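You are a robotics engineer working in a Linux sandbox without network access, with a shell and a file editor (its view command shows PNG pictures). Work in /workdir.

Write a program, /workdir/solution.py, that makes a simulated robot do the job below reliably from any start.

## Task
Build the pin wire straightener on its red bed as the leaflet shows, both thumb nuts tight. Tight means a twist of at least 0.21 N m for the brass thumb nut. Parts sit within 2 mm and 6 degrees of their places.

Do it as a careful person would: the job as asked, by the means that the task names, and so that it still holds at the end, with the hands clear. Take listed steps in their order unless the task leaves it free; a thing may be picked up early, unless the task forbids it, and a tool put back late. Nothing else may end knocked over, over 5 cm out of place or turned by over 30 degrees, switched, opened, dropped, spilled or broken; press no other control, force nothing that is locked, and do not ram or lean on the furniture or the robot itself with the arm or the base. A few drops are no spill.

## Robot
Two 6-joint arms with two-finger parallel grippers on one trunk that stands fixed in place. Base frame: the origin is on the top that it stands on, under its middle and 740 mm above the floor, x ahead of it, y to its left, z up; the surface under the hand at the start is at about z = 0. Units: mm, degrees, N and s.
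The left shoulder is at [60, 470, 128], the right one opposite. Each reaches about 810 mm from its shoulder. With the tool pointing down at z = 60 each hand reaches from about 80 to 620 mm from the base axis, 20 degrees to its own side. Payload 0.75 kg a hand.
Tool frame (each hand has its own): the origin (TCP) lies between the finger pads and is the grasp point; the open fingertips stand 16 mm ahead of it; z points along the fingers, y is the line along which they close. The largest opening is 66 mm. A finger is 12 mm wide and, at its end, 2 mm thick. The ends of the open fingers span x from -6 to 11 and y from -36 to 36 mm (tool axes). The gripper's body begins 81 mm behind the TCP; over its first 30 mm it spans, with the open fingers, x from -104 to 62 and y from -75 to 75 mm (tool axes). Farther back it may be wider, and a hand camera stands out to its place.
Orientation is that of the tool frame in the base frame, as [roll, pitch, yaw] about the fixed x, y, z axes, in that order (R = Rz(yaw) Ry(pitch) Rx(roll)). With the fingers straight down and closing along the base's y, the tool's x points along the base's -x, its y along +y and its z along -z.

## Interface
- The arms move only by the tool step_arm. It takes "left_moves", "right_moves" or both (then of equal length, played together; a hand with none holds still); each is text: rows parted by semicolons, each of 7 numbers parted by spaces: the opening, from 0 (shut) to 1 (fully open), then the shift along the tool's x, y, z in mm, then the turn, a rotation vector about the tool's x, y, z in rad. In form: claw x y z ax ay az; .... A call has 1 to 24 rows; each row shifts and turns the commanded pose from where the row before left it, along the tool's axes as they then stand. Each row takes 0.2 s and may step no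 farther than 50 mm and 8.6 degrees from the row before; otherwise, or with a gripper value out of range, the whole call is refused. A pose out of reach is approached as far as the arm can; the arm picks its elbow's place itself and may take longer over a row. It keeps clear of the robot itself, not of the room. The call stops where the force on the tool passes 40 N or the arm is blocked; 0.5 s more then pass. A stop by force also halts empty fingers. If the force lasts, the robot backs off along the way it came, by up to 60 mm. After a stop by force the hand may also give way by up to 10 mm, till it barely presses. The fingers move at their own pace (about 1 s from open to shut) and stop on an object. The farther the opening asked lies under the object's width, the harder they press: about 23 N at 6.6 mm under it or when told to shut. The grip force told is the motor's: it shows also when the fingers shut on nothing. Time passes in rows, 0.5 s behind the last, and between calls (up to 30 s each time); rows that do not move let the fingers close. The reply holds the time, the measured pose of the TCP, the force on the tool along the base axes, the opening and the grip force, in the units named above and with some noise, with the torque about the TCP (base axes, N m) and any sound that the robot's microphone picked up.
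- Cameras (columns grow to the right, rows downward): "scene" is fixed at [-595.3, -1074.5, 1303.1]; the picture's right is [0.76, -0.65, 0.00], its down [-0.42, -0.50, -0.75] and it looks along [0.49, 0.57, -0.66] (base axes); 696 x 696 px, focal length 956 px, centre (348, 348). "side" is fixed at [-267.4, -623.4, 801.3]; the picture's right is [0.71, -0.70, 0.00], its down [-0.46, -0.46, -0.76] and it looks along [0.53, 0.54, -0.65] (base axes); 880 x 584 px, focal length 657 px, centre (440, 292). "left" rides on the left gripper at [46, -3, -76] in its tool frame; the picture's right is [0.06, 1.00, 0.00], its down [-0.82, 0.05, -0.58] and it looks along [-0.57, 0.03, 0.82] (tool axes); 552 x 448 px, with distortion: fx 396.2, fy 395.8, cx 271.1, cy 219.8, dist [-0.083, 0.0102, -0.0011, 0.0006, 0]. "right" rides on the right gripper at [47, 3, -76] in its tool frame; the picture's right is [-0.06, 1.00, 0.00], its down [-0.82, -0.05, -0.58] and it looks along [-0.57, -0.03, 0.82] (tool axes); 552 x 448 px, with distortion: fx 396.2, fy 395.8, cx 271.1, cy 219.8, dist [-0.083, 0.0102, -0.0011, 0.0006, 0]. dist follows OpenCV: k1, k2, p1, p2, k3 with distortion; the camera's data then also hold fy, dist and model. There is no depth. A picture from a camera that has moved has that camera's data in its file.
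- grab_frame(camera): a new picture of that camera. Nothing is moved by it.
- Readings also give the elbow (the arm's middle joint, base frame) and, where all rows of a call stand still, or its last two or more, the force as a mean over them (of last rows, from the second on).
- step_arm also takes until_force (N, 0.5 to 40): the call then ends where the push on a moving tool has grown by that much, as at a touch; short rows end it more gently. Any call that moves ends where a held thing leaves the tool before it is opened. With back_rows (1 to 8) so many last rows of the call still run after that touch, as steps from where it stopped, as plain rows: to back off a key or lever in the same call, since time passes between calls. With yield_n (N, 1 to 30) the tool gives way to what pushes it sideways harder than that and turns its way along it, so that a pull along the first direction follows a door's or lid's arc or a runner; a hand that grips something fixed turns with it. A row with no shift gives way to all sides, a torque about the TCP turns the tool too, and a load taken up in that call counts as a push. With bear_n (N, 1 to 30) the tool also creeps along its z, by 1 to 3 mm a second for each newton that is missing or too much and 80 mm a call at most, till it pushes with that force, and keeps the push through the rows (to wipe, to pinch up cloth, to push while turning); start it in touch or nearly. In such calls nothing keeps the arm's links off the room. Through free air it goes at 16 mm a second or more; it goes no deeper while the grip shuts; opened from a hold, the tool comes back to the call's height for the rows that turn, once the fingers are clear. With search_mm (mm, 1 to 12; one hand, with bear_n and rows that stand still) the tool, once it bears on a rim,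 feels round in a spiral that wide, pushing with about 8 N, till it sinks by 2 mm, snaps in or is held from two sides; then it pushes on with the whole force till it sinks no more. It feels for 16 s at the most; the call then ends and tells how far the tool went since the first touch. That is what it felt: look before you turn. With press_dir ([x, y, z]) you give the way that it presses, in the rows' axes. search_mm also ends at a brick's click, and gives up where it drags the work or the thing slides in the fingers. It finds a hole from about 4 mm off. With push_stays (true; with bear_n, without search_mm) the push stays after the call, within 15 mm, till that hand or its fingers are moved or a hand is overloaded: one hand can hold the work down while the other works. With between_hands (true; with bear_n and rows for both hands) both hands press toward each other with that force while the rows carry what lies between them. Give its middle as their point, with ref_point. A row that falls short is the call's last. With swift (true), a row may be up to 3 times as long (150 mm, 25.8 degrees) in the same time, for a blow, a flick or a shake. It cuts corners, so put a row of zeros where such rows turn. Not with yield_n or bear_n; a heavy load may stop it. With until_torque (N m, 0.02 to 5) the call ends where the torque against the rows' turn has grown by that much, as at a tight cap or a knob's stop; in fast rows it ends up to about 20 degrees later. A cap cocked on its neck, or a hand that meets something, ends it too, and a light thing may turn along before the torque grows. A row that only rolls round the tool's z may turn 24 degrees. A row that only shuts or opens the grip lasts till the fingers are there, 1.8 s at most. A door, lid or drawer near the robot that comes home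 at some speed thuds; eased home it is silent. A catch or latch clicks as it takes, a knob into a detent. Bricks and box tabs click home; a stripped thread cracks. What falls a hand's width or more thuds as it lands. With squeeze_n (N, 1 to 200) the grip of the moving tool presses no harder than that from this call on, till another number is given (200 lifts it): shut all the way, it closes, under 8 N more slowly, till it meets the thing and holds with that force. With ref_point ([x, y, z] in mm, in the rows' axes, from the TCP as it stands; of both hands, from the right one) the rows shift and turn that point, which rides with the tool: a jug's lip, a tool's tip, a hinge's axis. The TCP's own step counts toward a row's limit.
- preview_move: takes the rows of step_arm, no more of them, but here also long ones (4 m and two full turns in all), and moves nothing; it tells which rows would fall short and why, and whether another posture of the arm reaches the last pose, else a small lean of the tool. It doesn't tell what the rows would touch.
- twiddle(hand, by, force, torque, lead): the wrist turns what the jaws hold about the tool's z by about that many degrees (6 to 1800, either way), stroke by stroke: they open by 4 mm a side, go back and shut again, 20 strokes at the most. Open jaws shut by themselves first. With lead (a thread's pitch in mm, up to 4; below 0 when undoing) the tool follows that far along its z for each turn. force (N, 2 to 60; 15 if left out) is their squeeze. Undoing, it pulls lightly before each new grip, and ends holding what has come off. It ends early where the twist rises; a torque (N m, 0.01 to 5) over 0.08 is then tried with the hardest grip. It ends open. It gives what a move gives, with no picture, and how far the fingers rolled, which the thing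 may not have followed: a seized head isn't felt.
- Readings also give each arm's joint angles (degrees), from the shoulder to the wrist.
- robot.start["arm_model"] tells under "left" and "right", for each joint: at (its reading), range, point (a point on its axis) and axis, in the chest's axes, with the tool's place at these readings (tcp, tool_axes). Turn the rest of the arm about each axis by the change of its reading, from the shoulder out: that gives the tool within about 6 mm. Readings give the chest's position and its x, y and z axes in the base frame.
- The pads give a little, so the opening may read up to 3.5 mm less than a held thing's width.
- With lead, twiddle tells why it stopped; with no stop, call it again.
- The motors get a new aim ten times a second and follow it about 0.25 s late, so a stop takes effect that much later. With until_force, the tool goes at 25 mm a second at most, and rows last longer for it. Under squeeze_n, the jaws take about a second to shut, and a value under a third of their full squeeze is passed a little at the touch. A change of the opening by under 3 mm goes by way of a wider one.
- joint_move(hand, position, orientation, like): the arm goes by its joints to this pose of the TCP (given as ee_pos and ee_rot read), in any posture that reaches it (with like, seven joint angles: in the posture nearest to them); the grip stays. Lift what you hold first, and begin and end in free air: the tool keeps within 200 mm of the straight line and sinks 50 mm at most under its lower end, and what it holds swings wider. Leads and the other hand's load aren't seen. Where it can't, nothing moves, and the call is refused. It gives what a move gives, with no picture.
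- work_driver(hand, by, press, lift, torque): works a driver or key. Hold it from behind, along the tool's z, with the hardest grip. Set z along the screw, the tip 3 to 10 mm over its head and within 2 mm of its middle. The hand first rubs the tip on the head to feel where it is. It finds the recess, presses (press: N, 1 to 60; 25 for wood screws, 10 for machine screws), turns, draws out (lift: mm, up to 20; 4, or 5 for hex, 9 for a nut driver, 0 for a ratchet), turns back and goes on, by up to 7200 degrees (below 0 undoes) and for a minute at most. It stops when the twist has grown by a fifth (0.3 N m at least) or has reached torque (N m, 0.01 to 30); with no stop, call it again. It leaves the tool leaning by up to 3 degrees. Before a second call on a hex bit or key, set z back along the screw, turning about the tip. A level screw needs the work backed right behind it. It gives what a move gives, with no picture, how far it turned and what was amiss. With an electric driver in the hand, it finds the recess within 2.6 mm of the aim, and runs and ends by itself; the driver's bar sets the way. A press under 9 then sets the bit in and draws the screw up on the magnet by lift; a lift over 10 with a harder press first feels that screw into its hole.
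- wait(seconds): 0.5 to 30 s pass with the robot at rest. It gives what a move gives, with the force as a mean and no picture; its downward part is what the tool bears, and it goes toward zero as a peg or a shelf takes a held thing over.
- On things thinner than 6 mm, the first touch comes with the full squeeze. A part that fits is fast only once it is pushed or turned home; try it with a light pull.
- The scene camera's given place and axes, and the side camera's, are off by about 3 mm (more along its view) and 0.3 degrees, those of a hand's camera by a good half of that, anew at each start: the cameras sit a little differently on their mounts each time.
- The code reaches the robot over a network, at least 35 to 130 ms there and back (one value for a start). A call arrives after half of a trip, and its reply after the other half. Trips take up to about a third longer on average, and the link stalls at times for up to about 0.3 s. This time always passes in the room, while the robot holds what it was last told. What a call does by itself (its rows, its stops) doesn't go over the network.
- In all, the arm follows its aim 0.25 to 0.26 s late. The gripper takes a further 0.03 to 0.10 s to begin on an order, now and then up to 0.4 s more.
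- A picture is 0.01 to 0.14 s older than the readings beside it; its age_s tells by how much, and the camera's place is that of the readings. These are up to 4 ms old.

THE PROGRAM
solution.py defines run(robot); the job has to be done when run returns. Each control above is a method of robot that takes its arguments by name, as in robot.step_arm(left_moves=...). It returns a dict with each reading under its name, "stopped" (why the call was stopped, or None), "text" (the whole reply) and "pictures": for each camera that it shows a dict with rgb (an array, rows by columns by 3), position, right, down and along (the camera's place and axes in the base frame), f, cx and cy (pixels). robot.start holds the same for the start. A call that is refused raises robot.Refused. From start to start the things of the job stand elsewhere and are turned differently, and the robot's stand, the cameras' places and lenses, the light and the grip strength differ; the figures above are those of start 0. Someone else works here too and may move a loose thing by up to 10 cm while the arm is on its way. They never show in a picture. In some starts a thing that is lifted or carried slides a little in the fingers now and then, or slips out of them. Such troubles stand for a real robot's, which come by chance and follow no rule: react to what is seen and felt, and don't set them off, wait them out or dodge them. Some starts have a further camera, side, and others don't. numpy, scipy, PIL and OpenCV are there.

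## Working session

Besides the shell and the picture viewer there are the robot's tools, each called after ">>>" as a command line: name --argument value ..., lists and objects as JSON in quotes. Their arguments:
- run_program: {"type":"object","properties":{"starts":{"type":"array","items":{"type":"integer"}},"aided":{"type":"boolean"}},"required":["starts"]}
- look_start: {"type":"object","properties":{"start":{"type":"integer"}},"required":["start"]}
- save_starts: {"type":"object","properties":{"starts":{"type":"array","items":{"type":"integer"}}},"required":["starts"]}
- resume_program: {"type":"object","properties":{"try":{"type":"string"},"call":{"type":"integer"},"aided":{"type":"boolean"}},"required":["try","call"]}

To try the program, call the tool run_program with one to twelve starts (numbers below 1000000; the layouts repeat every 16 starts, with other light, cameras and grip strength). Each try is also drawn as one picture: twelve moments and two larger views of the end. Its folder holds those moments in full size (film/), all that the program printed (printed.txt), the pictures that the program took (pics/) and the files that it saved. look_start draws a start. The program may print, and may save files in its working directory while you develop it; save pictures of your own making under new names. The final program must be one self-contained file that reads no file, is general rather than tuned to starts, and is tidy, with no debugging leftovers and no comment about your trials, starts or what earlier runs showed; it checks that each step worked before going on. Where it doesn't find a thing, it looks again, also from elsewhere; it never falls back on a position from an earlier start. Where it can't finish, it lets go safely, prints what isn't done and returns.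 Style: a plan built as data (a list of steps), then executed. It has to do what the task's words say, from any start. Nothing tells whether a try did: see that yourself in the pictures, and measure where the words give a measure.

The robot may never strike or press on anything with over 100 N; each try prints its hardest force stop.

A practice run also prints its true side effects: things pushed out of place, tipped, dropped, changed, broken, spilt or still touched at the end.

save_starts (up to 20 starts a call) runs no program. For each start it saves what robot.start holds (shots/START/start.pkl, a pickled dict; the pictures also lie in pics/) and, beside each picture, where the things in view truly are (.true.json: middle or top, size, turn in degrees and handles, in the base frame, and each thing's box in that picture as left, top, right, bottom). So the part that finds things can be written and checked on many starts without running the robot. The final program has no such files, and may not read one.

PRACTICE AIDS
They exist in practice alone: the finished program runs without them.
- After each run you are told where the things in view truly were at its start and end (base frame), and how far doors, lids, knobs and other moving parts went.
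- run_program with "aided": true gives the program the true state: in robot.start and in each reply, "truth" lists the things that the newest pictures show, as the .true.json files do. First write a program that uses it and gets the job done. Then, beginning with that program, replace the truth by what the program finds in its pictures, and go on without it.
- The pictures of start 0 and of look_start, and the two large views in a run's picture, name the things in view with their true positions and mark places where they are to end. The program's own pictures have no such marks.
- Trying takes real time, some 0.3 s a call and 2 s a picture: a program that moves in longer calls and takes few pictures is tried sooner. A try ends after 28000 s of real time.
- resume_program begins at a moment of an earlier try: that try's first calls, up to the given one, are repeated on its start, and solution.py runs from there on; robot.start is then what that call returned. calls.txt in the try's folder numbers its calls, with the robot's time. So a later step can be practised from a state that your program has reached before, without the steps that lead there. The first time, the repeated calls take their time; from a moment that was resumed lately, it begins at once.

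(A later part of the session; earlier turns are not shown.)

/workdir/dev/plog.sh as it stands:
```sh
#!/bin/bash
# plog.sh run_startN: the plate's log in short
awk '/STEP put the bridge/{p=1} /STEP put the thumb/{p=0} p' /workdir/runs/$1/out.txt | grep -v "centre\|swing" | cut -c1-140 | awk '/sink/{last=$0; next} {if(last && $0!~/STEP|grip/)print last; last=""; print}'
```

```bash
cd /workdir && for s in 98 99 100 101; do echo "== $s"; dev/plog.sh 031_start$s | grep -v "search" | head -50; done
```

```text
== 98
[92 122] STEP put the bridge plate at (0, 0) on the bed [ 394.97 -232.3    24.  ] inf None None
[92 122] TROUBLE no hand can bring a bridge plate to its place
[109 153] STEP put the bridge plate at (0, 0) on the bed [ 394.58 -231.63   24.  ] inf None None
[109 153] TROUBLE no hand can bring a bridge plate to its place
[112 160] STEP put the bridge plate at (0, 0) on the bed [ 394.85 -231.04   24.  ] inf None None
[112 160] TROUBLE no hand can bring a bridge plate to its place
[115 163] STEP put the bridge plate at (0, 0) on the bed [ 395.14 -230.86   24.  ] inf None None
[115 163] TROUBLE no hand can bring a bridge plate to its place
[118 166] STEP put the bridge plate at (0, 0) on the bed [ 395.3  -230.91   24.  ] inf None None
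[118 166] TROUBLE no hand can bring a bridge plate to its place
[121 170] STEP put the bridge plate at (0, 0) on the bed [ 394.66 -231.13   24.  ] inf None None
[121 170] TROUBLE no hand can bring a bridge plate to its place
[124 173] STEP put the bridge plate at (0, 0) on the bed [ 394.88 -230.94   24.  ] inf None None
[124 173] TROUBLE no hand can bring a bridge plate to its place
[127 176] STEP put the bridge plate at (0, 0) on the bed [ 395.56 -230.74   24.  ] inf None None
[127 176] TROUBLE no hand can bring a bridge plate to its place
[129 185] END
== 99
[108 157] STEP put the bridge plate at (0, 0) on the bed [ 404.73 -329.69   24.  ] 12.8 ('right', 5, 0, 0) None
[112 166]   sight bridge plate [ 404.73 -329.69   24.  ] [ 404.75 -329.61   24.35] 0.89
[120 175]   grip True 54.0 25.0 [ 0.47  1.43 -0.14]
[122 176]   in hand [-0.23 -0.33  1.  ] 0.89
[124 181]     SOUND heard: thud ['heard']
[126 183] INJECT bridge plate 6 20 [ 406.91 -187.45  138.35] 0.2
[127 183] TROUBLE the arm was injected
[128 185]   SLIP bridge plate [ 406.91 -187.45  138.35]
[131 188]   partial 24.0 [ 414.05 -277.01   -0.5 ] 5
[134 193]   partial 24.0 [ 414.05 -277.01   -0.5 ] 5
[137 197] STEP put the bridge plate at (0, 0) on the bed [ 415.84 -270.62    6.  ] inf None None
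[137 197] TROUBLE no hand can bring a bridge plate to its place
[140 202]   partial 24.0 [ 414.43 -276.61   -1.04] 5
[143 206]   partial 24.0 [ 414.43 -276.61   -1.04] 5
[146 210] STEP put the bridge plate at (0, 0) on the bed [ 414.57 -273.      6.  ] inf None None
[146 210] TROUBLE no hand can bring a bridge plate to its place
[149 215]   partial 24.0 [ 413.42 -277.32    0.22] 5
[152 220]   partial 24.0 [ 413.42 -277.32    0.22] 5
[155 224] STEP put the bridge plate at (0, 0) on the bed [ 414.06 -273.26    6.  ] inf None None
[155 224] TROUBLE no hand can bring a bridge plate to its place
[158 229]   partial 24.0 [ 414.67 -277.1    -1.79] 5
[161 233]   partial 24.0 [ 414.67 -277.1    -1.79] 5
[164 237] STEP put the bridge plate at (0, 0) on the bed [ 414.88 -271.65    6.  ] inf None None
[164 237] TROUBLE no hand can bring a bridge plate to its place
[167 242]   partial 24.0 [ 413.98 -276.05    0.24] 5
[170 247]   partial 24.0 [ 413.98 -276.05    0.24] 5
[173 251] STEP put the bridge plate at (0, 0) on the bed [ 415.27 -270.6     6.  ] inf None None
[173 251] TROUBLE no hand can bring a bridge plate to its place
[176 255]   partial 24.0 [ 414.58 -276.35   -1.04] 5
[179 260]   partial 24.0 [ 414.58 -276.35   -1.04] 5
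[182 264] STEP put the bridge plate at (0, 0) on the bed [ 414.7  -272.81    6.  ] inf None None
[182 264] TROUBLE no hand can bring a bridge plate to its place
[185 269]   partial 24.0 [ 414.07 -275.91   -0.31] 5
[188 273]   partial 24.0 [ 414.07 -275.91   -0.31] 5
[191 277] STEP put the bridge plate at (0, 0) on the bed [ 414.3 -272.8    6. ] inf None None
[191 277] TROUBLE no hand can bring a bridge plate to its place
[192 283] END
== 100
[83 117] STEP put the bridge plate at (0, 0) on the bed [ 403.44 -284.87   24.  ] 17.26 ('right', 20, 0, 0) None
[87 125]   sight bridge plate [ 403.44 -284.87   24.  ] [ 404.13 -284.41   24.16] 0.96
[96 134]   grip True 54.0 26.8 [-0.43  1.15  2.59]
[98 135]   in hand [-0.35 -0.77  0.49] 0.98
[100 141]     SOUND heard: thud ['heard']
[102 143] INJECT bridge plate 7 20 [ 402.12 -124.76  137.79] 0.0
[103 143] TROUBLE the arm was injected
[104 145]   SLIP bridge plate [ 402.12 -124.76  137.79]
[107 149]   partial 24.0 [ 409.44 -207.05    0.96] 5
[110 152]   partial 24.0 [ 409.44 -207.05    0.96] 5
[113 156] STEP put the bridge plate at (0, 0) on the bed [ 414.12 -204.75    6.  ] inf None None
[113 156] TROUBLE no hand can bring a bridge plate to its place
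[116 162]   partial 24.0 [ 410.5  -208.      0.42] 5
[119 165]   partial 24.0 [ 410.5  -208.      0.42] 5
[122 169] STEP put the bridge plate at (0, 0) on the bed [ 414.24 -204.65    6.  ] inf None None
[122 169] TROUBLE no hand can bring a bridge plate to its place
[125 174]   partial 24.0 [ 410.16 -207.24    1.48] 5
[128 178]   partial 24.0 [ 410.16 -207.24    1.48] 5
[131 182] STEP put the bridge plate at (0, 0) on the bed [ 413.33 -204.49    6.  ] inf None None
[131 182] TROUBLE no hand can bring a bridge plate to its place
[134 187]   partial 24.0 [ 409.78 -209.09    1.42] 5
[137 191]   partial 24.0 [ 409.78 -209.09    1.42] 5
[140 195] STEP put the bridge plate at (0, 0) on the bed [ 413.58 -204.69    6.  ] inf None None
[140 195] TROUBLE no hand can bring a bridge plate to its place
[143 200]   partial 24.0 [ 409.92 -208.      1.15] 5
[146 204]   partial 24.0 [ 409.92 -208.      1.15] 5
[149 208] STEP put the bridge plate at (0, 0) on the bed [ 413.67 -204.68    6.  ] inf None None
[149 208] TROUBLE no hand can bring a bridge plate to its place
[152 213]   partial 24.0 [ 409.91 -207.89    1.15] 5
[155 217]   partial 24.0 [ 409.91 -207.89    1.15] 5
[158 221] STEP put the bridge plate at (0, 0) on the bed [ 413.58 -204.52    6.  ] inf None None
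[158 221] TROUBLE no hand can bring a bridge plate to its place
[161 226]   partial 24.0 [ 410.64 -208.49    0.42] 5
[164 230]   partial 24.0 [ 410.64 -208.49    0.42] 5
[167 234] STEP put the bridge plate at (0, 0) on the bed [ 413.29 -204.59    6.  ] inf None None
[167 234] TROUBLE no hand can bring a bridge plate to its place
[168 240] END
== 101
[92 121] STEP put the bridge plate at (0, 0) on the bed [ 390.83 -180.63   24.  ] 20.64 ('right', 0, 0, 0) [140.   0.   6.]
[95 127]   sight bridge plate [ 390.83 -180.63   24.  ] [ 393.25 -179.45   23.93] 0.88
[104 136]   grip True 53.9 33.4 [ 0.58 -0.26  0.7 ]
[106 137]   in hand [-0.16 -0.04  0.64] 0.91
[108 142]     SOUND heard: thud ['heard']
[110 145] INJECT bridge plate 8 23 [267.55 -59.24 131.18] 0.0
[111 145] TROUBLE the arm was injected
[112 146]   SLIP bridge plate [267.55 -59.24 131.18]
[116 154] STEP put the bridge plate at (0, 0) on the bed [ 332.93 -129.16   24.  ] 20.32 ('right', 0, 0, 0) [140.   0.   6.]
[120 162]   sight bridge plate [ 332.93 -129.16   24.  ] [ 332.66 -130.31   23.88] 0.47
[120 162] TROUBLE the bridge plate is not where it was
[124 170] STEP put the bridge plate at (0, 0) on the bed [ 332.93 -128.25   24.  ] 30.8 ('right', -4, 0, 0) [140.   0.   6.]
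[127 174]   sight bridge plate [ 332.93 -128.25   24.  ] [ 333.61 -128.25   23.53] 0.55
[127 174] TROUBLE the bridge plate is not where it was
[130 177] STEP put the bridge plate at (0, 0) on the bed [ 332.92 -129.09   24.  ] 44.34 ('right', 15, 0, 0) [140.   0.   6.]
[134 185]   sight bridge plate [ 332.92 -129.09   24.  ] [ 333.51 -129.43   23.9 ] 0.43
[134 185] TROUBLE the bridge plate is not where it was
[138 193] STEP put the bridge plate at (0, 0) on the bed [ 332.6  -128.76   24.  ] 54.47 ('right', 15, 0, 0) [140.   0.   6.]
[141 197]   sight bridge plate [ 332.6  -128.76   24.  ] [ 334.15 -128.76   23.14] 0.4
[141 197] TROUBLE the bridge plate is not where it was
[144 201] STEP put the bridge plate at (0, 0) on the bed [ 332.89 -129.52   24.  ] 58.07 ('right', -10, 0, 0) [140.   0.   6.]
[148 209]   sight bridge plate [ 332.89 -129.52   24.  ] [ 332.63 -129.36   21.65] 0.55
[157 218]   grip True 0.0 26.0 [-1.92  4.22 -5.07]
[162 224] TROUBLE the fingers did not close well on the bridge plate
[162 224] STEP put the bridge plate at (0, 0) on the bed [ 332.63 -129.36   21.65] 69.21 ('right', -10, 0, 0) [140.   0.   6.]
[166 232]   sight bridge plate [ 332.63 -129.36   21.65] [ 330.47 -128.54   21.95] 0.24
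[166 232] TROUBLE the bridge plate is not where it was
[169 236]   partial 24.0 [ 321.61 -127.66  -18.41] 4
[172 242]   partial 24.0 [ 321.61 -127.66  -18.41] 4
[175 246] STEP put the bridge plate at (0, 0) on the bed [ 321.28 -127.65   24.  ] 75.91 ('right', 20, 0, 0) [140.   0.   6.]
[178 250]   sight bridge plate [ 321.28 -127.65   24.  ] [ 321.69 -128.65   24.06] 0.42
[178 250] TROUBLE the bridge plate is not where it was
[179 254] END
```

```bash
cd /workdir && cat src/40_bench.py
```

```text
# ---------------------------------------------------------------------------------------
# What stands on the table, and how far a hand keeps from it
# ---------------------------------------------------------------------------------------

class Solid:
    """A box with rounded upright edges, given by the pose of the middle of its top."""

    def __init__(self, top, size, rounding=0.0):
        self.to_local = inverse(top @ shift([0, 0, -size[2] / 2]))
        self.half, self.rounding = np.array(size) / 2 - [rounding, rounding, 0], rounding
        self.top = top[2, 3] if top[2, 2] > 0.999 else np.inf

    def distance(self, points):
        def beyond(a, b):
            return np.hypot(np.maximum(a, 0), np.maximum(b, 0)) + np.minimum(np.maximum(a, b), 0)

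        x, y, z = np.moveaxis(np.abs(apply(self.to_local, points)) - self.half, -1, 0)
        return beyond(beyond(x, y) - self.rounding, z)


def block(frame, x, y, top, width, length, rounding=0.0):
    """A solid that stands on the table."""
    return Solid(frame @ shift([x, y, top]), [width, length, top + 50], rounding)


def pillar(frame, x, y, top, radius):
    return block(frame, x, y, top, 2 * radius, 2 * radius, radius)


def slope(frame, foot, head, thickness, width):
    """A solid that leans from its foot (x, z) to its head (x, z)."""
    run, rise = np.subtract(head, foot)
    top = frame @ shift([head[0], 0, head[1]]) @ turn("y", np.degrees(np.arctan2(run, rise)))
    return Solid(top, [thickness, width, np.hypot(run, rise)])


def box_points(low, high, counts):
    return np.array(list(itertools.product(*map(np.linspace, low, high, counts))))


HAND_BODY = np.vstack([box_points((-32, -75, -111), (32, 75, -81), (3, 7, 2)),
                       box_points((-110, -25, -140), (-45, 25, -81), (3, 3, 2)),
                       box_points((-25, -40, -225), (25, 40, -140), (2, 3, 3)),
                       box_points((33, -15, -95), (62, 15, -63), (2, 2, 2))])


def hand_points(opening, held=None):
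    """Points on the hand and on what it holds, in the tool's frame."""
    fingers = finger_points(opening, [0, 5, 10, 16, 23, 32, 45, 62, 80], (-5.0, 10.5))
    points = [fingers.reshape(-1, 3), HAND_BODY]
    if held is not None:
        half = np.array([held.kind.width, held.kind.length, 0]) / 2
        points.append(apply(held.pose, box_points(-half - UP * held.kind.height, half, (2, 7, 2))))
    return np.vstack(points)


class Bench:
    """The places of the bed, the leaflet, the rack, the plate's stand and the parts."""

    def __init__(self, shoulders):
        self.shoulders = shoulders
        self.bed = self.leaflet = self.rack = self.stand = None
        self.parts = []

    def loose(self, kind):
        return [part for part in self.parts if part.kind is kind and not part.built]

    def built(self, kind):
        return [part for part in self.parts if part.kind is kind and part.built]

    def in_work_area(self, points, margin=0.0):
        x, y = np.moveaxis(np.asarray(points)[..., :2] - self.bed[:2, 3], -1, 0)
        return (x < WORK_DEPTH - margin) & (y < WORK_LEFT - margin) & (y > WORK_RIGHT + margin)

    def under_leaflet(self, place):
        """Whether a place lies under or behind the leaflet, as its drawings of the parts seem to."""
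        x, y, _ = apply(inverse(self.leaflet), place)
        return x > 8 and abs(y) < LEAFLET_WIDTH / 2

    def on_fixture(self, place):
        """Whether a place lies on the bed, the rack or the plate's stand, or under the leaflet."""
        areas = [(self.bed, 47, 139), (self.rack, 20, 106), (self.stand, 27, 88)]
        return self.under_leaflet(place) or any(np.all(np.abs(apply(inverse(frame), place)[:2]) < half)
                                                for frame, *half in areas if frame is not None)

    def fixtures(self):
        """The solids that stay where they are: the robot's own, the leaflet, the bounds, the bed and the holders."""
        base, bed, width = np.eye(4), self.bed, LEAFLET_WIDTH + 16
        solids = [pillar(base, 0, 0, 58, 51), pillar(base, 0, 0, 95, 40), slope(base, (0, 60), (-160, 600), 44, 60),
                  slope(self.leaflet, (0, 0), (LEAFLET_SETBACK, LEAFLET_HEIGHT), 16, width),
                  slope(self.leaflet, (LEAFLET_DEPTH, 0), (LEAFLET_SETBACK - 20, LEAFLET_HEIGHT - 40), 30, width)]
        for x, y, _ in self.shoulders:
            solids += [pillar(base, x, y, 90, 68), Solid(shift([x, y, 200]), [196, 196, 110], 98)]
        if bed is not None:
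            area = shift(bed[:3, 3])
            solids += [block(area, WORK_DEPTH + 100, 0, 900, 200, 3000),
                       block(area, 0, WORK_LEFT + 100, 900, 3000, 200),
                       block(area, 0, WORK_RIGHT - 200, 105, 400, 400),
                       block(bed, 0, 0, 11, 94, 278), block(bed, 0, 0, BED_TOP, 80, 228)]
            for x, y in STUDS:
                solids += [block(bed, x, y, POST_TOP, 28, 20), pillar(bed, x, y, STUD_TOP, 4)]
        if self.rack is not None:
            solids.append(block(self.rack, 0, 0, RACK_TOP, 40, 212))
        if self.stand is not None:
            solids.append(block(self.stand, 0, 0, 8, 58, 178))
        return solids

    def solids(self, without=None):
        solids = self.fixtures()
        for part in self.parts:
            if part is not without:
                size = [part.kind.width, part.kind.length, part.kind.height]
                solids.append(Solid(part.pose, size, 0.0 if part.kind is PLATE else part.kind.width / 2))
        return solids

    def room_at(self, place):
        return min(solid.distance(place) for solid in self.solids())


def clearance(arm, q, points, solids, cap):
    """For each row of joint angles, how far the arm and the points on its hand keep from the solids, up to `cap`."""
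    elbow, wrist, _ = (frame[:, :3, 3] for frame in arm.frames(q))
    tools = arm.pose_at(q)
    places = np.concatenate([apply(tools, points), np.linspace(elbow, wrist, 5, axis=1)], axis=1).astype(np.float32)
    radii = np.append(np.zeros(len(points)), [62, 50, 45, 45, 45])
    middles = places.mean(axis=1)
    spans = (norm(places - middles[:, None]) + radii).max(axis=1)
    nearest = np.full(len(q), float(cap))
    for solid in solids:
        rows = solid.distance(middles) - spans < nearest
        columns = (places[..., 2].min(axis=0) - radii < solid.top + cap)
        if rows.any() and columns.any():
            gaps = solid.distance(places[rows][:, columns]) - radii[columns]
            nearest[rows] = np.minimum(nearest[rows], gaps.min(axis=1))
    return nearest


# ---------------------------------------------------------------------------------------
# Choosing how to hold a part
# ---------------------------------------------------------------------------------------

LOOK_BACK, LIFT, HOVER = 55.0, 45.0, 22.0
PICK_GAP = 12.0  # how much wider than a part the fingers open
SLACK = 2.5  # how much larger than life the map's solids and the hand's outline may be
TIP = np.array([3.0, 0.0, FINGER_TIP])
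SWING = np.linspace(-40, 50, 10)  # leans that make a quarter turn with the hand clear of the table
HEAVY_REACH = 555.0  # how far out the middle of the hand may be for the shoulder to lift the plate


def span(kind, held):
    """How far a part keeps the fingers apart when it has this pose in the tool's frame."""
    return kind.height if abs(held[1, 2]) > 0.9 else kind.width


def pick_opening(part, held):
    return span(part.kind, held) + (8.0 if part.tumbled and part.kind in RINGS else PICK_GAP)


def release_opening(kind, held):
    return span(kind, held) + (5.0 if kind is ROLLER else PICK_GAP)


def held_pose(part, lean, spin=0.0):
    """Where a part is to sit in the tool's frame: its grip on the middle of the pads."""
    grip = min(part.kind.grip, 0.6 * part.kind.height) if part.tumbled else part.kind.grip
    dip = max(np.sin(np.radians(lean)) * (corner - TIP[0]) for corner in (-2, 10))
    # Slanting fingertips that only came as far as a ring's axis would squeeze it out.
    past = 5 * np.sin(np.radians(lean)) * (part.kind in RINGS)
    return shift(TIP) @ turn("y", lean - 180) @ shift([-past, 0, grip - dip]) @ turn("z", spin)


@dataclass
class Stance:
    """How an arm stands when the part that it holds is at a pose."""
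    arm: Arm
    held: np.ndarray  # the part in the tool's frame
    spin: float  # how far a round part is turned about its axis
    cost: float = 0.0

    def tool(self, pose):
        return pose @ turn("z", self.spin) @ inverse(self.held)


def best_stance(arm, held, part, solids, rise, shunned=()):
    """The cheapest stance in which to leave a part at its pose coming from `rise` above, or with no rise to take it.

    Tool poses like the `shunned` ones cost more.
    """
    spins = np.zeros(1) if part.kind is PLATE else np.arange(0, 360, 7.5)
    tools = Stance(arm, held, spins).tool(part.pose)
    ways = [shift(UP * share * (rise or LIFT)) @ tools for share in (0, 0.5, 1)]
    if not rise:
        ways += [tools @ shift(-UP * LOOK_BACK * share) for share in (0.5, 1)]
    q = arm.joints_for(np.stack(ways, axis=1))
    room = np.minimum(q - JOINT_LOW, JOINT_HIGH - q).min(axis=1)
    costs = np.where(room.min(axis=1) > 0, 0.0, np.inf)
    if part.kind is PLATE:
        reach = norm((apply(tools, -UP * arm.links[2] / 2) - arm.shoulder)[:, :2])
        costs += np.where(reach < HEAVY_REACH, 0.1 * np.maximum(reach - 500, 0), np.inf)
    rows = np.flatnonzero(np.isfinite(costs))
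    if len(rows):
        level = max(apply(tools[rows[0]], TIP)[2], part.place[2] - part.kind.height + 0.5)
        points = hand_points(release_opening(part.kind, held) if rise else pick_opening(part, held))
        gap = clearance(arm, q[rows].reshape(-1, 6), points, [solid for solid in solids if solid.top > level], 12)
        body = apply(tools[rows], HAND_BODY)[..., 2].min(axis=1)
        gap = np.minimum(gap.reshape(len(rows), -1).min(axis=1), np.where(body > 0, body, -np.inf))
        if part.tumbled and not rise:
            lowest = apply(tools[rows], points)[..., 2].min(axis=1)
            gap = np.minimum(gap, 2 + np.minimum(lowest, clearance(arm, q[rows, 0], points, solids, 12)))
        costs[rows] += np.where(gap > -SLACK, 60 / (np.maximum(gap, 0) + 1) - 20 * np.minimum(gap, 0), np.inf)
        costs[rows] += 0.25 * np.maximum(25 - room[rows], 0).sum(axis=1) + 0.015 * np.abs(q[rows, 0, 5])
        # A nearly straight elbow makes fine moves shaky.
        costs[rows] += (0.012 if rise else 0.003) * np.maximum(70 - q[rows, 0, 2], 0) ** 2
        for other in shunned:
            costs[rows] += 25 * np.exp(-(angle_of(inverse(other) @ tools[rows]) / 30) ** 2)
    return Stance(arm, held, spins[costs.argmin()], costs.min())


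def grips_for(part, goal):
    """The poses in the tool's frame that are worth trying for a part, each after its cost, the cheapest first."""
    leans, spins, by_ends = sorted(range(-45, 41, 5), key=abs), [0], []
    if part.kind is PLATE:
        # Leaning more, the fingers hold the plate by their corners alone and it tips.
        leans, spins = (0, 5, -5, 10, -10, 15, 20), (90, -90)
    elif part.lying and goal[2, 2] > 0.9:
        # Taken at a slant, a part on its side is stood up by a quarter turn.
        leans = (-40, -45, -50, 55) if part.kind is AXLE else (-35, -40, 50, 55, 60)
    elif part.lying:
        # Where an axle has rolled against something, only its ends are free.
        leans = -70, 70, -90, 90
        by_ends = [(25, shift(TIP + [aside, -AXLE.height / 2, -3]) @ turn("x", 90)) for aside in (0, 5, -5)]
    return [(0.2 * abs(lean), held_pose(part, lean, spin)) for lean in leans for spin in spins] + by_ends


def plan_transfer(arms, bench, part, goal, rise, shunned=()):
    """The cheapest pair of stances in which one arm takes a part and leaves it at a goal, and its cost."""
    solids, best, least = bench.solids(without=part), None, np.inf
    for cost, held in grips_for(part, goal):
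        if least < cost + 11:
            break
        for arm in arms:
            take = best_stance(arm, held, part, solids, 0, shunned)
            if cost + take.cost + 4 < least:
                leave = best_stance(arm, held, Part(part.kind, goal), solids, rise)
                if cost + take.cost + leave.cost < least:
                    best, least = (take, leave), cost + take.cost + leave.cost
    return best, least


def free_spots(bench, kind, near, lying=False):
    """Poses in which a part could stand or lie on the table with room for a hand, the nearest to a place first."""
    places = at_height(np.mgrid[120:560:20, -600:600:20].reshape(2, -1).T, kind.width / 2 if lying else kind.height)
    places = places[bench.in_work_area(places, 100)]
    places = places[np.argsort(norm(places - near))]
    yaws = [0, 90, 180, 270] if lying else [0, -30, 30] if kind is PLATE else [0]
    spots = (shift(places)[:, None] @ turn("z", yaws) @ turn("y", -90 * lying)).reshape(-1, 4, 4)
    spine = np.linspace([0, -0.5, 0], [0, 0.5, 0], 7) * (kind.length - kind.width) + UP * (4 - kind.height)
    spine = np.vstack([spine, np.zeros(3)])
    solids = bench.solids() + [pillar(np.eye(4), x, y, 90, 145) for x, y, _ in bench.shoulders]
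    room = np.min([solid.distance(apply(spots, spine)) for solid in solids], axis=(0, 2)) - kind.width / 2
    chosen = []
    for spot in spots[room > 30]:
        if all(norm((spot - other)[:3, 3]) > 50 or angle_of(inverse(other) @ spot) > 1 for other in chosen):
            chosen.append(spot)
    return chosen


def plan_turn(arms, bench, part, shunned):
    """The stance in which to take an upturned nut, and a place and a heading with room to swing the hand over it."""
    solids, held = bench.solids(without=part), held_pose(part, SWING[0])
    points = hand_points(release_opening(NUT, held))
    stances = sorted((best_stance(arm, held, part, solids, 0, shunned) for arm in arms), key=lambda stance: stance.cost)
    for stance, spot in itertools.product(stances, free_spots(bench, NUT, part.place)[:30]):
        place, arm = at_height(spot[:3, 3], NUT.width / 2), stance.arm
        for yaw in arm.heading_to(place) + np.array([0, 30, -30, 60, -60, 90, -90]):
            poses = np.vstack([tool_pose(place + UP * rise, yaw, SWING, TIP) for rise in (0, LIFT)])
            if (stance.cost < 90 and arm.reaches(poses, 8).all()
                    and clearance(arm, arm.joints_for(poses), points, solids, 15).min() >= 15):
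                return stance, place, yaw
    raise Trouble("there is no room to turn the thumb nut over")
```

```bash
cd /workdir && cat src/35_find.py
```

```text
# ---------------------------------------------------------------------------------------
# Finding the parts
# ---------------------------------------------------------------------------------------

class TopView:
    """The level z around a place as seen from straight above, searched for circles."""

    def __init__(self, view, z, middle=None, reach=330, step=1.25):
        self.step = step
        middle = view.on_level(view.centre - [0, 50], z)[0] if middle is None else middle
        span = np.arange(-reach, reach + self.step, self.step)
        self.grid = at_height(np.stack(np.meshgrid(middle[0] + span, middle[1] + span), axis=-1), z)
        index = np.indices(self.grid.shape[:2], np.float32) / 8
        coarse = view.project(self.grid[::8, ::8]).astype(np.float32)
        colours, seen = view.sample(cv2.remap(coarse, index[1], index[0], cv2.INTER_LINEAR, borderValue=(-9, -9)))
        seen &= (self.grid - view.pose[:3, 3]) @ view.pose[:3, 2] > 20
        tones = np.log(cv2.GaussianBlur(colours, (0, 0), 0.7) + 12)
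        self.paleness = tones.min(axis=-1)
        gx, gy = (cv2.Sobel(tones, -1, *order) / 8 for order in ((1, 0), (0, 1)))
        # Each pixel's edge direction as a doubled angle (cosine, sine), faded where the edge is weak.
        field = np.stack([(gx * gx - gy * gy).sum(axis=-1), (2 * gx * gy).sum(axis=-1)])
        self.field = field * cv2.erode(seen.astype(np.uint8), np.ones((5, 5))) / (np.hypot(*field) + 0.03 ** 2)

    def roundness(self, radius):
        """For each pixel, how well the edges around it form a circle of this radius."""
        radius /= self.step
        span = np.arange(-int(radius + 3), int(radius + 3) + 1)
        spokes = span + 1j * span[:, None]
        weights = np.exp(-0.5 * ((np.abs(spokes) - radius) / 0.6) ** 2)
        kernel = weights * np.exp(2j * np.angle(spokes)) / weights.sum()
        return cv2.filter2D(self.field[0], -1, kernel.real) + cv2.filter2D(self.field[1], -1, kernel.imag)

    def pale_disc(self, radius):
        """For each pixel, how much paler most of a disc is than most of what lies around it."""
        def around(distance):
            offsets = np.rint(circle(distance / self.step, count=12)[0, :, :2]).astype(int)
            return np.sort([np.roll(self.paleness, offset, (0, 1)) for offset in offsets], axis=0)

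        return around(radius - 1.3)[2] - around(radius + 2.3)[8]

    def peaks(self, score, threshold, most):
        """Places of the highest local maxima of a score."""
        found = (score > threshold) & (score == cv2.dilate(score, np.ones((7, 7))))
        return self.grid[found][np.argsort(-score[found])[:most]]


def circles(middles, radii, count=32):
    """An outline of several level circles."""
    radii = np.broadcast_to(radii, len(middles))
    return np.concatenate([circle(radius, count=count) + middle for middle, radius in zip(middles, radii)], axis=1)


def segments(starts, ends, count):
    """An outline along some straight lines."""
    shares = np.linspace(0.04, 0.96, count) + np.array([[0], [1e-3]])
    return np.concatenate([a + shares[..., None] * np.subtract(b, a) for a, b in zip(starts, ends)], axis=1)


def face_outline(kind):
    """The edges of a part's top face, in its own frame."""
    if kind is PLATE:
        return circles(at_height(PLATE_HOLES, 0), PLATE_BORES)
    return circles(np.zeros((2, 3)), [kind.face, kind.bore or kind.face], 56)


def colour_around(view, pose, radius):
    """The median colour on a circle as a share of the table's, or None if little of it is in view."""
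    colours, seen = view.colours(apply(pose, circle(radius)[0]))
    return (np.median(colours[seen], axis=0) + 1) / view.tint if seen.sum() > 12 else None


def is_brass(colour):
    return colour is not None and colour[2] < 0.8 * colour[1] and colour[1] > 0.72 * colour[0]


def is_grey(colour):
    return colour is not None and colour[2] > colour[1] > 1.06 * colour[0]


def has_colour_of(ring, view, face):
    colour = colour_around(view, face, (ring.face + ring.bore) / 2)
    return is_brass(colour) if ring.brass else is_grey(colour)


def covers_bed(view, plate, inset):
    """Whether the plate at a pose shows almost whole, with none of the bed's red this far inside its lower rim."""
    half = np.array([PLATE.width, PLATE.length]) / 2 - inset
    corners = at_height(half * [(1, 1), (-1, 1), (-1, -1), (1, -1)], -PLATE.height)
    colours, seen = view.colours(apply(plate, segments(corners, np.roll(corners, 1, 0), 80)[0]))
    LOG("  covers", seen.mean(), np.sum(is_red(colours) & seen))
    return seen.mean() > 0.8 and np.sum(is_red(colours) & seen) < 5


def find_rings(view, rings, middle=None, reach=330):
    """Rings that lie on the table: the kind, the middle of the face and the quality of each."""
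    top, found = TopView(view, 13, middle, reach), []
    for ring in rings:
        outline = face_outline(ring)
        for peak in top.peaks(np.minimum(top.roundness(ring.face), top.roundness(ring.bore) + 0.1), 0.55, 10):
            guess = view.on_level(view.project(peak), ring.height)[0]
            reaches = np.array([2, 1.5]) * max(1, 250 / norm(guess - view.pose[:3, 3]))
            place, quality = fit_outline([view], lambda xyz: outline + xyz, guess, [4, 4, 4], reaches)
            if quality > 0.7 and has_colour_of(ring, view, shift(place)):
                found.append((ring, view.on_level(view.project(place), ring.height)[0], quality))
    return found


def fit_face(view, kind, pose, reach=3.0):
    """The pose of a ring's or the plate's top face near a guess, and the share of its edges that were found.

    A ring is kept on its level: its chamfers make its size too unsure to tell its distance.
    """
    scale = view.focal[0] / norm(pose[:3, 3] - view.pose[:3, 3])
    reaches = np.maximum(np.array([reach, reach / 2, 0.8, 0.6]) * scale, 2)
    if kind is PLATE:
        def moved(v):
            return pose @ nudge(v[:3], v[3:6])

        def holes(v):
            return apply(moved(v), circles(at_height(PLATE_HOLES, 0), PLATE_BORES + v[6]))

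        values, support = fit_outline([view], holes, np.zeros(7), np.array([2, 2, 1, 0.5, 0.1, 1, 0.2]), reaches)
        return moved(values), support
    values, support = fit_outline([view], lambda v: apply(pose, circles(at_height([v[:2]] * 2, 0), v[2:], 56)),
                                  [0, 0, kind.face, kind.bore], np.array([2, 2, 0.05, 0.05]), reaches)
    return pose @ shift([*values[:2], 0]), support


def find_face(view, kind, guess, reach):
    """Like fit_face, for a ring that may be as far as `reach` from the guess, or a plate that may have tipped."""
    if kind is PLATE:
        fits = [fit_face(view, PLATE, guess @ turn("x", pitch), 6 if pitch == 0 else 4)
                for pitch in (0, -3, 3, -6, 6, -9, 9, -12, 12)]
    else:
        top = TopView(view, guess[2, 3], guess[:3, 3], reach + kind.face + 5, 0.8)
        peaks = top.peaks(top.roundness(kind.face) + top.roundness(kind.bore), 0.4, 3)
        offsets = [np.zeros(3)] + [peak - guess[:3, 3] for peak in peaks if 1.5 < norm(peak - guess[:3, 3]) < reach]
        fits = [fit_face(view, kind, shift(offset) @ guess) for offset in offsets]
    return max(fits, key=lambda fit: fit[1])


def find_bores(view, ring):
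    """Guesses, on some level, at the face of a ring that is tilted or raised: whatever could be its bore."""
    top = TopView(view, 30)
    faces = shift(top.peaks(top.roundness(ring.bore), 0.45, 40))
    return [face for face in faces if has_colour_of(ring, view, face)]


def fit_tilted(views, ring, guess):
    """Fit a ring's face, at any height and tilt, that the first view shows about like a guess.

    Gives its pose and the share of its edges that were found.
    """
    def refined(pose):
        def moved(v):
            return pose @ nudge(v[:3], [*v[3:], 0])

        values, support = fit_outline(views, lambda v: apply(moved(v), face_outline(ring)), np.zeros(5),
                                      np.array([3, 3, 5, 8, 8]), (3, 2, 2))
        return moved(values), support

    pixel, tilts = views[0].project(guess[:3, 3]), np.arange(-42, 43, 7)
    places = np.vstack([views[0].on_level(pixel, z) for z in np.arange(min(ring.height, ring.width / 2) - 4, 88, 2.5)])
    attitudes = (turn("x", tilts)[:, None] @ turn("y", tilts)).reshape(-1, 4, 4)
    poses, contrast = (shift(places)[:, None] @ attitudes).reshape(-1, 4, 4), 0
    edges = [circles(np.zeros((2, 3)), [ring.face + margin, ring.bore + margin], 20)[0] for margin in (-0.9, 0.9)]
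    for view in views:
        (inner, seen), (outer, _) = (view.tones(apply(poses, edge)) for edge in edges)
        contrast = contrast + (np.minimum(norm(inner - outer), 0.35) * seen).sum(axis=1)
    return max(map(refined, poses[np.argsort(-contrast)[:4]]), key=lambda fit: fit[1])


def silhouette(view, kind, middles, margin):
    """Points `margin` outside of what a view shows of a round part's barrel, for each of some poses of its middle."""
    x, y, z = np.moveaxis(apply(inverse(middles), view.pose[:3, 3]), -1, 0)
    arc = np.linspace(-1, 1, int(kind.width / 3)) * (25 if kind is AXLE else 75)
    end = apply(turn("z", arc), [-kind.face - margin, 0, kind.barrel / 2 + margin])
    side = [0, kind.width / 2 + margin, 0] + UP * np.linspace(-0.42, 0.42, int(kind.barrel / 4))[:, None] * kind.barrel
    facing = middles @ turn("z", np.degrees(np.arctan2(y, x))) @ turn("x", 180 * (z < 0))
    return apply(facing, np.vstack([end, side, -end, -side]))


def stands_out(views, kind, middles):
    """For each of some poses of a round part's middle, how well its silhouette shows in its colour, from 0 to 1."""
    total = count = 0
    for view in views:
        (inner, seen), (outer, _) = (view.tones(silhouette(view, kind, middles, margin)) for margin in (-1.5, 1))
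        # A roller's faces mirror the table, so that only their shade sets them off.
        coloured = 1 if kind is ROLLER else np.clip(inner @ kind.hue / 0.15, 0, 1)
        by_hue = np.clip((inner - outer) @ kind.hue / 0.3, 0, 1)
        by_shade = coloured * np.minimum(norm(inner - outer) / (0.4 if kind is ROLLER else 0.6), 1)
        total, count = total + ((by_hue + by_shade) / 2 * seen).sum(axis=1), count + seen.sum(axis=1)
    return total / np.maximum(count, 0.85 * len(views) * seen.shape[1])


def fit_silhouette(views, kind, middles, spread):
    """Vary the best of some poses of a part's middle by ever smaller shifts and tilts; gives the best and its score."""
    chance = np.random.default_rng(0)
    for scale in (1, 1, 0.7, 0.5, 0.3, 0.2):
        best = middles[np.argsort(-stands_out(views, kind, middles))[:10]]
        steps = chance.normal(size=(40, len(best), 5)) * spread * scale
        steps[0] = 0
        middles = (best @ shift(steps[..., :3]) @ turn("x", steps[..., 3]) @ turn("y", steps[..., 4])).reshape(-1, 4, 4)
    scores = stands_out(views, kind, middles)
    return middles[scores.argmax()], scores.max()


def fit_lying(views, kind, guess):
    """Fit the middle of a part on its side that the first view shows about where a guess is.

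    An axle may lie or lean on something; a ring is looked for on its rim on the table.
    """
    pixel, leans = views[0].project(guess[:3, 3]), kind is AXLE
    floors, tilts = (range(0, 46, 3), np.arange(-30, 31, 10)) if leans else ([0], np.zeros(1))
    places = np.vstack([views[0].on_level(pixel, kind.width / 2 + floor) for floor in floors])
    attitudes = turn("z", np.arange(0, 180, 7.5))[:, None] @ turn("y", tilts - 90)
    middles = (shift(places)[:, None] @ attitudes.reshape(-1, 4, 4)).reshape(-1, 4, 4)
    return fit_silhouette(views, kind, middles, [2, 2, 2, 4, 4] if leans else [0, 4, 4, 8, 0])


def lying_pose(kind, views, middle):
    """The pose of a part on its side with this middle.  Close above the table, the bed or the rack it lies level."""
    x, y, z = middle[:3, 2] * np.copysign(1, middle[2, 2])
    height, tilt = middle[2, 3], np.degrees(np.arcsin(z))
    level = min(kind.width / 2 + np.array([0, BED_TOP, RACK_TOP]), key=lambda level: abs(height - level))
    if abs(height - level) < 4 and abs(tilt) < 10:
        height, tilt = level, 0
    middle = shift(at_height(middle[:3, 3], height)) @ turn("z", np.degrees(np.arctan2(-y, -x))) @ turn("y", tilt - 90)
    ends = middle @ turn("x", [0, 180]) @ shift(UP * kind.barrel / 2)
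    if kind is NUT:
        collars = apply(ends, circle(5, 1 - NUT.height)[0])
        return ends[sum(view.tones(collars)[0] @ kind.hue for view in views).sum(axis=1).argmax()]
    return ends[0]


def find_patches(view, ring):
    """Guesses at the middle of a ring that lies on its rim: the patches of its colour and about its size."""
    top = TopView(view, ring.width / 2)
    tones, seen = view.tones(top.grid)
    coloured, size = (np.clip(tones @ ring.hue / 0.3, 0, 1) * seen).astype(np.float32), ring.width / top.step
    score = cv2.GaussianBlur(coloured, (0, 0), 0.2 * size) - cv2.GaussianBlur(coloured, (0, 0), 0.6 * size)
    return list(shift(top.peaks(score, 0.3, 20)))


def find_bars(view):
    """Guesses at the middle of an axle that lies on its side: the pale bars of about its size."""
    top, bars = TopView(view, AXLE.width / 2), []
    ridges = cv2.morphologyEx(top.paleness, cv2.MORPH_TOPHAT, cv2.getStructuringElement(cv2.MORPH_ELLIPSE, (15, 15)))
    for threshold in (0.2, 0.35, 0.6):
        mask = cv2.morphologyEx((ridges > threshold).astype(np.uint8), cv2.MORPH_OPEN, np.ones((2, 2)))
        for contour in cv2.findContours(mask, cv2.RETR_LIST, cv2.CHAIN_APPROX_SIMPLE)[0]:
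            middle, sides, _ = cv2.minAreaRect(top.grid[contour[:, 0, 1], contour[:, 0, 0], :2].astype(np.float32))
            bar = shift([*middle, AXLE.width / 2])
            if (38 < max(sides) < 68 and 4 < min(sides) < 16 and is_grey(colour_around(view, bar, 2))
                    and all(norm((bar - other)[:3, 3]) > 3 for other in bars)):
                bars.append(bar)
    return bars


def match_pattern(spots, pattern, tolerance):
    """The pose (x, y, yaw) that lays most points of a pattern on spots, and how many it lays there."""
    spots, pattern = spots[:, :2] @ [1, 1j], pattern @ [1, 1j]
    best, most = None, 0
    for i, j in itertools.combinations(range(len(pattern)), 2):
        spins = (spots[None] - spots[:, None]) / (pattern[j] - pattern[i])
        for a, b in np.argwhere(np.abs(np.abs(spins) - 1) * abs(pattern[j] - pattern[i]) < tolerance):
            spin = spins[a, b] / abs(spins[a, b])
            origin = (spots[a] + spots[b] - spin * (pattern[i] + pattern[j])) / 2
            gaps = np.abs(origin + spin * pattern - spots[:, None]).min(axis=0)
            score = np.sum((gaps < tolerance) * (1 - 0.1 * gaps / tolerance))
            if score > most:
                best, most = np.array([origin.real, origin.imag, np.degrees(np.angle(spin))]), score
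    return best, int(np.ceil(most))


def find_axle_tops(view, z):
    """Places of what looks like the top of an axle at the height z."""
    top = TopView(view, z)
    return [spot for spot in top.peaks(top.roundness(4.5) * (top.pale_disc(AXLE.face) > 0.12), 0.5, 30)
            if is_grey(colour_around(view, shift(spot), 2))]


def find_axle_top(view, place, reach):
    """The middle of an axle's top face within reach of a place, on its level, or None."""
    top = TopView(view, place[2], place, reach + 10, 0.6)
    peaks = [peak for peak in top.peaks(top.pale_disc(AXLE.face), 0.12, 20)
             if norm(peak - place) < reach and is_grey(colour_around(view, shift(peak), 2))]
    if not peaks:
        return None
    # The rim's highlight is cut off at the face's own shade, so that it doesn't pull the middle aside.
    top = TopView(view, place[2], peaks[0], 10, 0.2)
    spokes = norm(top.grid - peaks[0])
    shade = np.median(top.paleness[spokes < 2])
    kernel = (np.clip((AXLE.face - spokes) / 0.4, -1, 1) * (spokes < AXLE.face * 2 ** 0.5))[20:-20, 20:-20]
    kernel[kernel != 0] -= kernel[kernel != 0].mean()
    score = cv2.filter2D(np.clip(top.paleness - shade, -0.5, -0.05), -1, kernel)
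    return top.grid[spokes < 3][score[spokes < 3].argmax()]


def locate_axle_top(view, others, spot):
    """Where two other views agree that a standing axle's top is, which a view shows at a spot; or None."""
    best, least = None, 2.0
    for z in np.arange(AXLE.height - 2, AXLE.height + RACK_TOP + 3):
        tops = [find_axle_top(other, view.on_level(view.project(spot), z)[0], 5) for other in others]
        if all(top is not None for top in tops) and norm(tops[0] - tops[1]) < least:
            best, least = np.mean(tops, axis=0), norm(tops[0] - tops[1])
    return best


def find_axle_foot(view, foot, hole):
    """The middle of a held axle's foot, on the level of a guess, from its edge against the dark hole; or None."""
    towards = turn("z", np.degrees(np.arctan2(*(view.pose[:3, 3] - foot)[1::-1])))
    places = foot + np.arange(-12, 12, 0.1)[:, None] * towards[:3, 0]
    edges = places[:, None] + apply(towards @ turn("z", np.arange(-30, 31, 10)), [4.9, 0, 1.5])
    shade = np.log(view.colours(edges)[0].sum(axis=-1) + 30).mean(axis=1)
    against_hole = norm(view.on_level(view.project(edges[:, 3]), hole[2]) - hole) < HOLE_RADIUS - 1.2
    contrast = (np.roll(shade, 4) - np.roll(shade, -4)) * against_hole
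    best = contrast[5:-5].argmax() + 5
    LOG("  foot", contrast[best], (places[best] - foot) @ towards[:3, 0], against_hole.sum())
    return places[best] if contrast[best] > 0.5 and against_hole[[best - 2, best + 2]].all() else None


def find_plate_holes(view, z):
    """Places of what looks like a hole of the bridge plate, if its face is at the height z."""
    top = TopView(view, z)
    return [spot for spot in top.peaks(top.roundness(5.2), 0.5, 20) if is_grey(colour_around(view, shift(spot), 8))]


def find_leaflet(views):
    """The pose of the middle of the leaflet's foot edge: the large pale sheet that leans back."""
    slope = np.hypot(LEAFLET_SETBACK, LEAFLET_HEIGHT)
    shades = [np.log(cv2.morphologyEx(view.image.min(axis=2), cv2.MORPH_CLOSE, np.ones((7, 7))) + np.float32(20))
              for view in views]

    def border(margin):
        across, up = LEAFLET_WIDTH / 2 + margin, np.array([-margin, slope + margin]) / slope
        corners = [(share * LEAFLET_SETBACK, side * across, share * LEAFLET_HEIGHT)
                   for share, side in zip(up[[0, 0, 1, 1]], (-1, 1, 1, -1))]
        return segments(np.array(corners), np.roll(corners, -1, 0), 7)[0]

    best = np.array([450.0, 0, 0])
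    for step, counts in ((20, (11, 22, 5)), (7, (4, 4, 4)), (2, (4, 4, 4))):
        axes = [value + step * scale * np.arange(-n, n + 1) for value, scale, n in zip(best, (1, 1, 0.3), counts)]
        poses = np.stack(np.meshgrid(*axes), axis=-1).reshape(-1, 3)
        frames, contrast = shift(at_height(poses, 0)) @ turn("z", poses[:, 2]), 0
        for view, shade in zip(views, shades):
            if view.arm is None or step < 20:
                inside, outside = (view.project(apply(frames, border(m))) for m in (-step - 1, step + 1))
                (pale, seen), (dark, also_seen) = view.sample(inside, shade), view.sample(outside, shade)
                contrast = contrast + (np.clip(pale - dark, 0, 1) * seen * also_seen).sum(axis=1)
        best = poses[contrast.argmax()]
    return flat_pose(*best)
```

```bash
cd /workdir && cat dev/load.py && cat dev/harness.py && for s in 99 100 101 102; do grep TRUTH runs/031_start$s/out.txt; ls runs/031_start$s | tr '\n' ' '; ls runs/031_start$s/pics | tail -5; done
```

```text
"""load(run, call): the Fitter of the checkpoint before a call; views(run, fitter, a, b): the hand views between two calls"""
import sys,glob,json,pickle; sys.path.insert(0,'/workdir')
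import sol; from sol import *
sol.LOG=lambda *a:None; sol.keep_view=lambda *a,**k:None
def load(run,call):
    ck=[p for p in sorted(glob.glob(f'/workdir/runs/{run}/ck_*.pkl')) if int(p.split('ck_')[1][:4])<=call][-1]
    return restore(ck)
def views(run,f,a,b):
    d=f'/workdir/runs/{run}'; calls=[int(l.split()[0]) for l in open(d+'/calls.txt') if 'grab_frame' in l]
    pics=sorted((p for p in glob.glob(d+'/pics/*.json') if '/000_' not in p and 'true' not in p),key=lambda p:int(p.split('/')[-1].split('_')[0]))
    out={}
    for c,p in zip(calls,pics):
        hand=p[:-5].split('_')[-1]
        if a<=c<=b and hand in('left','right'):
            pic=json.load(open(p)); pic['rgb']=cv2.imread(p[:-4]+'png')[...,::-1].copy(); arm=f.arms[hand=='right']
            out[c]=View(pic,arm,arm._solve(camera_pose(pic)@inverse(arm.mount)),66.)
    return out
def crop(v,p,r=60,size=200,text='',draw=None):
    px=v.project(np.array(p,float)); s=r*v.focal[0]/norm(np.array(p)-v.pose[:3,3]); k=size/(2*s)
    t=cv2.warpAffine(v.picture['rgb'][...,::-1],np.array([[k,0,size/2-k*px[0]],[0,k,size/2-k*px[1]]]),(size,size),flags=cv2.INTER_CUBIC)
    if draw is not None:
        for q in (v.project(draw)-px)*k+size/2: cv2.circle(t,tuple(int(x) for x in q),1,(0,255,0),-1)
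    cv2.putText(t,text,(3,13),0,.45,(0,255,255),1); return t
def sheet(tiles,cols=8,name='a'):
    tiles=list(tiles)
    while len(tiles)%cols: tiles.append(tiles[0]*0)
    cv2.imwrite(f'/workdir/v/{name}.png',np.vstack([np.hstack(tiles[i:i+cols]) for i in range(0,len(tiles),cols)]))
def best_views(run,a,b,p,n=4):
    f=load(run,a); V=views(run,f,a,b); p=np.array(p,float)
    sc={c:v.shows(v.pose[None],p[None])[0,0]*(1000-norm(p-v.pose[:3,3])) for c,v in V.items()}
    return f,V,sorted(c for c in sorted(sc,key=lambda c:-sc[c])[:n] if sc[c]>0)
_F=[]
def kept(p):
    """the View of a view_*.pkl, and its extras"""
    import copy
    if not _F: _F.append(load('030_start157',700))
    v=pickle.load(open(p,'rb')); arm=copy.copy(_F[0].arms[v['hand']=='right'])
    for k in('errors','mount','shoulder','links'): setattr(arm,k,v[k])
    arm.tint=v.get('tint',np.array([1.22,1,.77]))
    return View(v['picture'],arm,v['q'],v['opening']),v

# ---- dev harness
import pickle,time,os,traceback,sys
np.set_printoptions(precision=2,suppress=True,linewidth=190)
_out=None; _R=None
def LOG(*a):
    global _out
    if _out is None: _out=open('out.txt','w')
    print(f'[{_R.n} {_R.t:.0f}]' if _R else '',*[round(float(x),2) if isinstance(x,(float,np.floating)) else x for x in a],file=_out,flush=True)
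class Proxy:
    def __init__(s,r,n=0): s.r=r; s.n=n; s.t=0; s.start=r.start; s.Refused=r.Refused; s.pics=0; s._tr=s.truth=None
    def __getattr__(s,k):
        f=getattr(s.r,k)
        def g(**kw):
            rep=f(**kw); s.n+=1; s.t=rep.get('time',s.t); s.truth=rep.get('truth') if rep.get('pictures') else getattr(s,'_tr',None); s._tr=s.truth
            if k not in('step_arm','grab_frame') or rep.get('stopped') or len(kw)>1: LOG('    >',k,{a:b for a,b in kw.items() if 'moves' not in a},'::',rep['text'].split('\n')[0][:300] if not rep.get('stopped') else rep['stopped'])
            for l in rep['text'].split('\n'):
                if any(w in l for w in('sound','heard','microphone','thud','click','crack')): LOG('    SOUND',l[:200],[k for k in rep if 'sound' in k or 'hear' in k])
            return rep
        return g
def keep(name,obj):
    pickle.dump(obj,open(name+'.pkl','wb'))
def keep_view(tag,v,**extra):
    keep(f'view_{_R.n:04d}_{tag}',dict(picture=v.picture,hand=v.arm.hand,q=v.q,opening=v.opening,errors=v.arm.errors,mount=v.arm.mount,tint=v.arm.tint,shoulder=v.arm.shoulder,links=v.arm.links,truth=_R.truth,**extra))
def checkpoint(b,tag):
    rob=b.robot; b.robot=None
    for a in b.arms: a.robot=None
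    views,si=b.views,b.sightings; b.views=[next(v for v in views if v.arm is a) for a in b.arms]; b.sightings=[]
    def cv(o):
        if isinstance(o,Kind): return ('K',o.name)
    class Pk(pickle.Pickler):
        def persistent_id(s,o): return ('K','up' if o is UPTURNED_NUT else o.name) if isinstance(o,Kind) else ('C',o.__name__) if isinstance(o,type) and o.__name__ in globals() and globals()[o.__name__] is o and o.__name__!='Rotation' else None
    Pk(open(f'ck_{_R.n:04d}_{tag}.pkl','wb')).dump(b); b.robot=rob; b.views,b.sightings=views,si
    for a in b.arms: a.robot=rob
def restore(path,robot=None):
    class Up(pickle.Unpickler):
        def persistent_load(s,i): return globals()[i[1].replace('Builder','Fitter')] if i[0]=='C' else UPTURNED_NUT if i[1]=='up' else next(k for k in(AXLE,PLATE)+RINGS if k.name==i[1])
    b=Up(open(path,'rb')).load(); b.robot=robot
    for a in b.arms:
        a.robot=robot
        if not hasattr(a,'tint'): a.tint=np.array([1.22,1,.77])
    return b

_T=[]
def TRACE(a,before,aim):
    if _R: _T.append(dict(n=_R.n,t=_R.t,hand=a.hand,q0=before,aim=aim,q=a.q,lag=a.lag,F=a.reply[a.hand+'_contact_force'],M=a.reply[a.hand+'_ft_torque'],w=a.width,held=a.held and a.held.kind.name,j=a.reply[a.hand+'_joint angles']))
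[127 183] TRUTH [{'name': 'black bridge plate', 'centre': [409.0, -277.0, 20.0], 'size': [228.0, 54.0, 6.0], 'yaw': -90.0, 'tilt': 9, 'foot_top_z': [0.0, 40.0]}]
calls.txt ck_0108_survey.pkl ck_0127_trouble.pkl ck_0137_trouble.pkl ck_0146_trouble.pkl ck_0155_trouble.pkl ck_0164_trouble.pkl ck_0173_trouble.pkl ck_0182_trouble.pkl ck_0191_trouble.pkl film film.png out.txt pics printed.txt solution.py trace.pkl view_0112_look_bridge plate.pkl view_0122_shut_bridge plate.pkl 215_right.png
219_right.json
219_right.png
222_right.json
222_right.png
[103 143] TRUTH [{'name': 'black bridge plate', 'centre': [407.0, -203.0, 17.0], 'size': [228.0, 54.0, 6.0], 'yaw': -90.0, 'tilt': 7, 'foot_top_z': [0.0, 35.0]}]
calls.txt ck_0083_survey.pkl ck_0103_trouble.pkl ck_0113_trouble.pkl ck_0122_trouble.pkl ck_0131_trouble.pkl ck_0140_trouble.pkl ck_0149_trouble.pkl ck_0158_trouble.pkl ck_0167_trouble.pkl film film.png out.txt pics printed.txt solution.py trace.pkl view_0087_look_bridge plate.pkl view_0098_shut_bridge plate.pkl 189_right.png
193_right.json
193_right.png
196_right.json
196_right.png
[111 145] TRUTH [{'name': 'black bridge plate', 'centre': [340.0, -130.0, 17.0], 'size': [228.0, 54.0, 6.0], 'yaw': -102.0, 'tilt': 12, 'foot_top_z': [7.0, 26.0]}]
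calls.txt ck_0092_survey.pkl ck_0111_trouble.pkl ck_0120_trouble.pkl ck_0127_trouble.pkl ck_0134_trouble.pkl ck_0141_trouble.pkl ck_0162_trouble.pkl ck_0166_trouble.pkl ck_0178_trouble.pkl film film.png out.txt pics printed.txt solution.py trace.pkl view_0095_look_bridge plate.pkl view_0106_shut_bridge plate.pkl view_0120_look_bridge plate.pkl view_0127_look_bridge plate.pkl view_0134_look_bridge plate.pkl view_0141_look_bridge plate.pkl view_0148_look_bridge plate.pkl view_0159_miss_bridge plate.pkl view_0166_look_bridge plate.pkl view_0178_look_bridge plate.pkl 199_right.png
203_right.json
203_right.png
206_right.json
206_right.png
[124 170] TRUTH [{'name': 'black bridge plate', 'centre': [359.0, -218.0, 15.0], 'size': [228.0, 54.0, 6.0], 'yaw': -91.0, 'tilt': 6, 'foot_top_z': [0.0, 29.0]}]
calls.txt ck_0103_survey.pkl ck_0124_trouble.pkl ck_0148_trouble.pkl ck_0171_trouble.pkl ck_0216_trouble.pkl ck_0264_step0.pkl film film.png out.txt pics printed.txt solution.py trace.pkl view_0107_look_bridge plate.pkl view_0119_shut_bridge plate.pkl view_0133_look_bridge plate.pkl view_0144_shut_bridge plate.pkl view_0156_look_bridge plate.pkl view_0167_shut_bridge plate.pkl view_0179_look_bridge plate.pkl view_0191_shut_bridge plate.pkl view_0195_hover_bridge plate.pkl view_0209_hover_bridge plate.pkl view_0221_done_bridge plate.pkl view_0224_done_bridge plate.pkl view_0227_done_bridge plate.pkl view_0230_look_bridge plate.pkl view_0240_shut_bridge plate.pkl view_0242_hover_bridge plate.pkl view_0253_hover_bridge plate.pkl view_0264_done_bridge plate.pkl 276_right.png
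287_right.json
287_right.png
299_right.json
299_right.png
```

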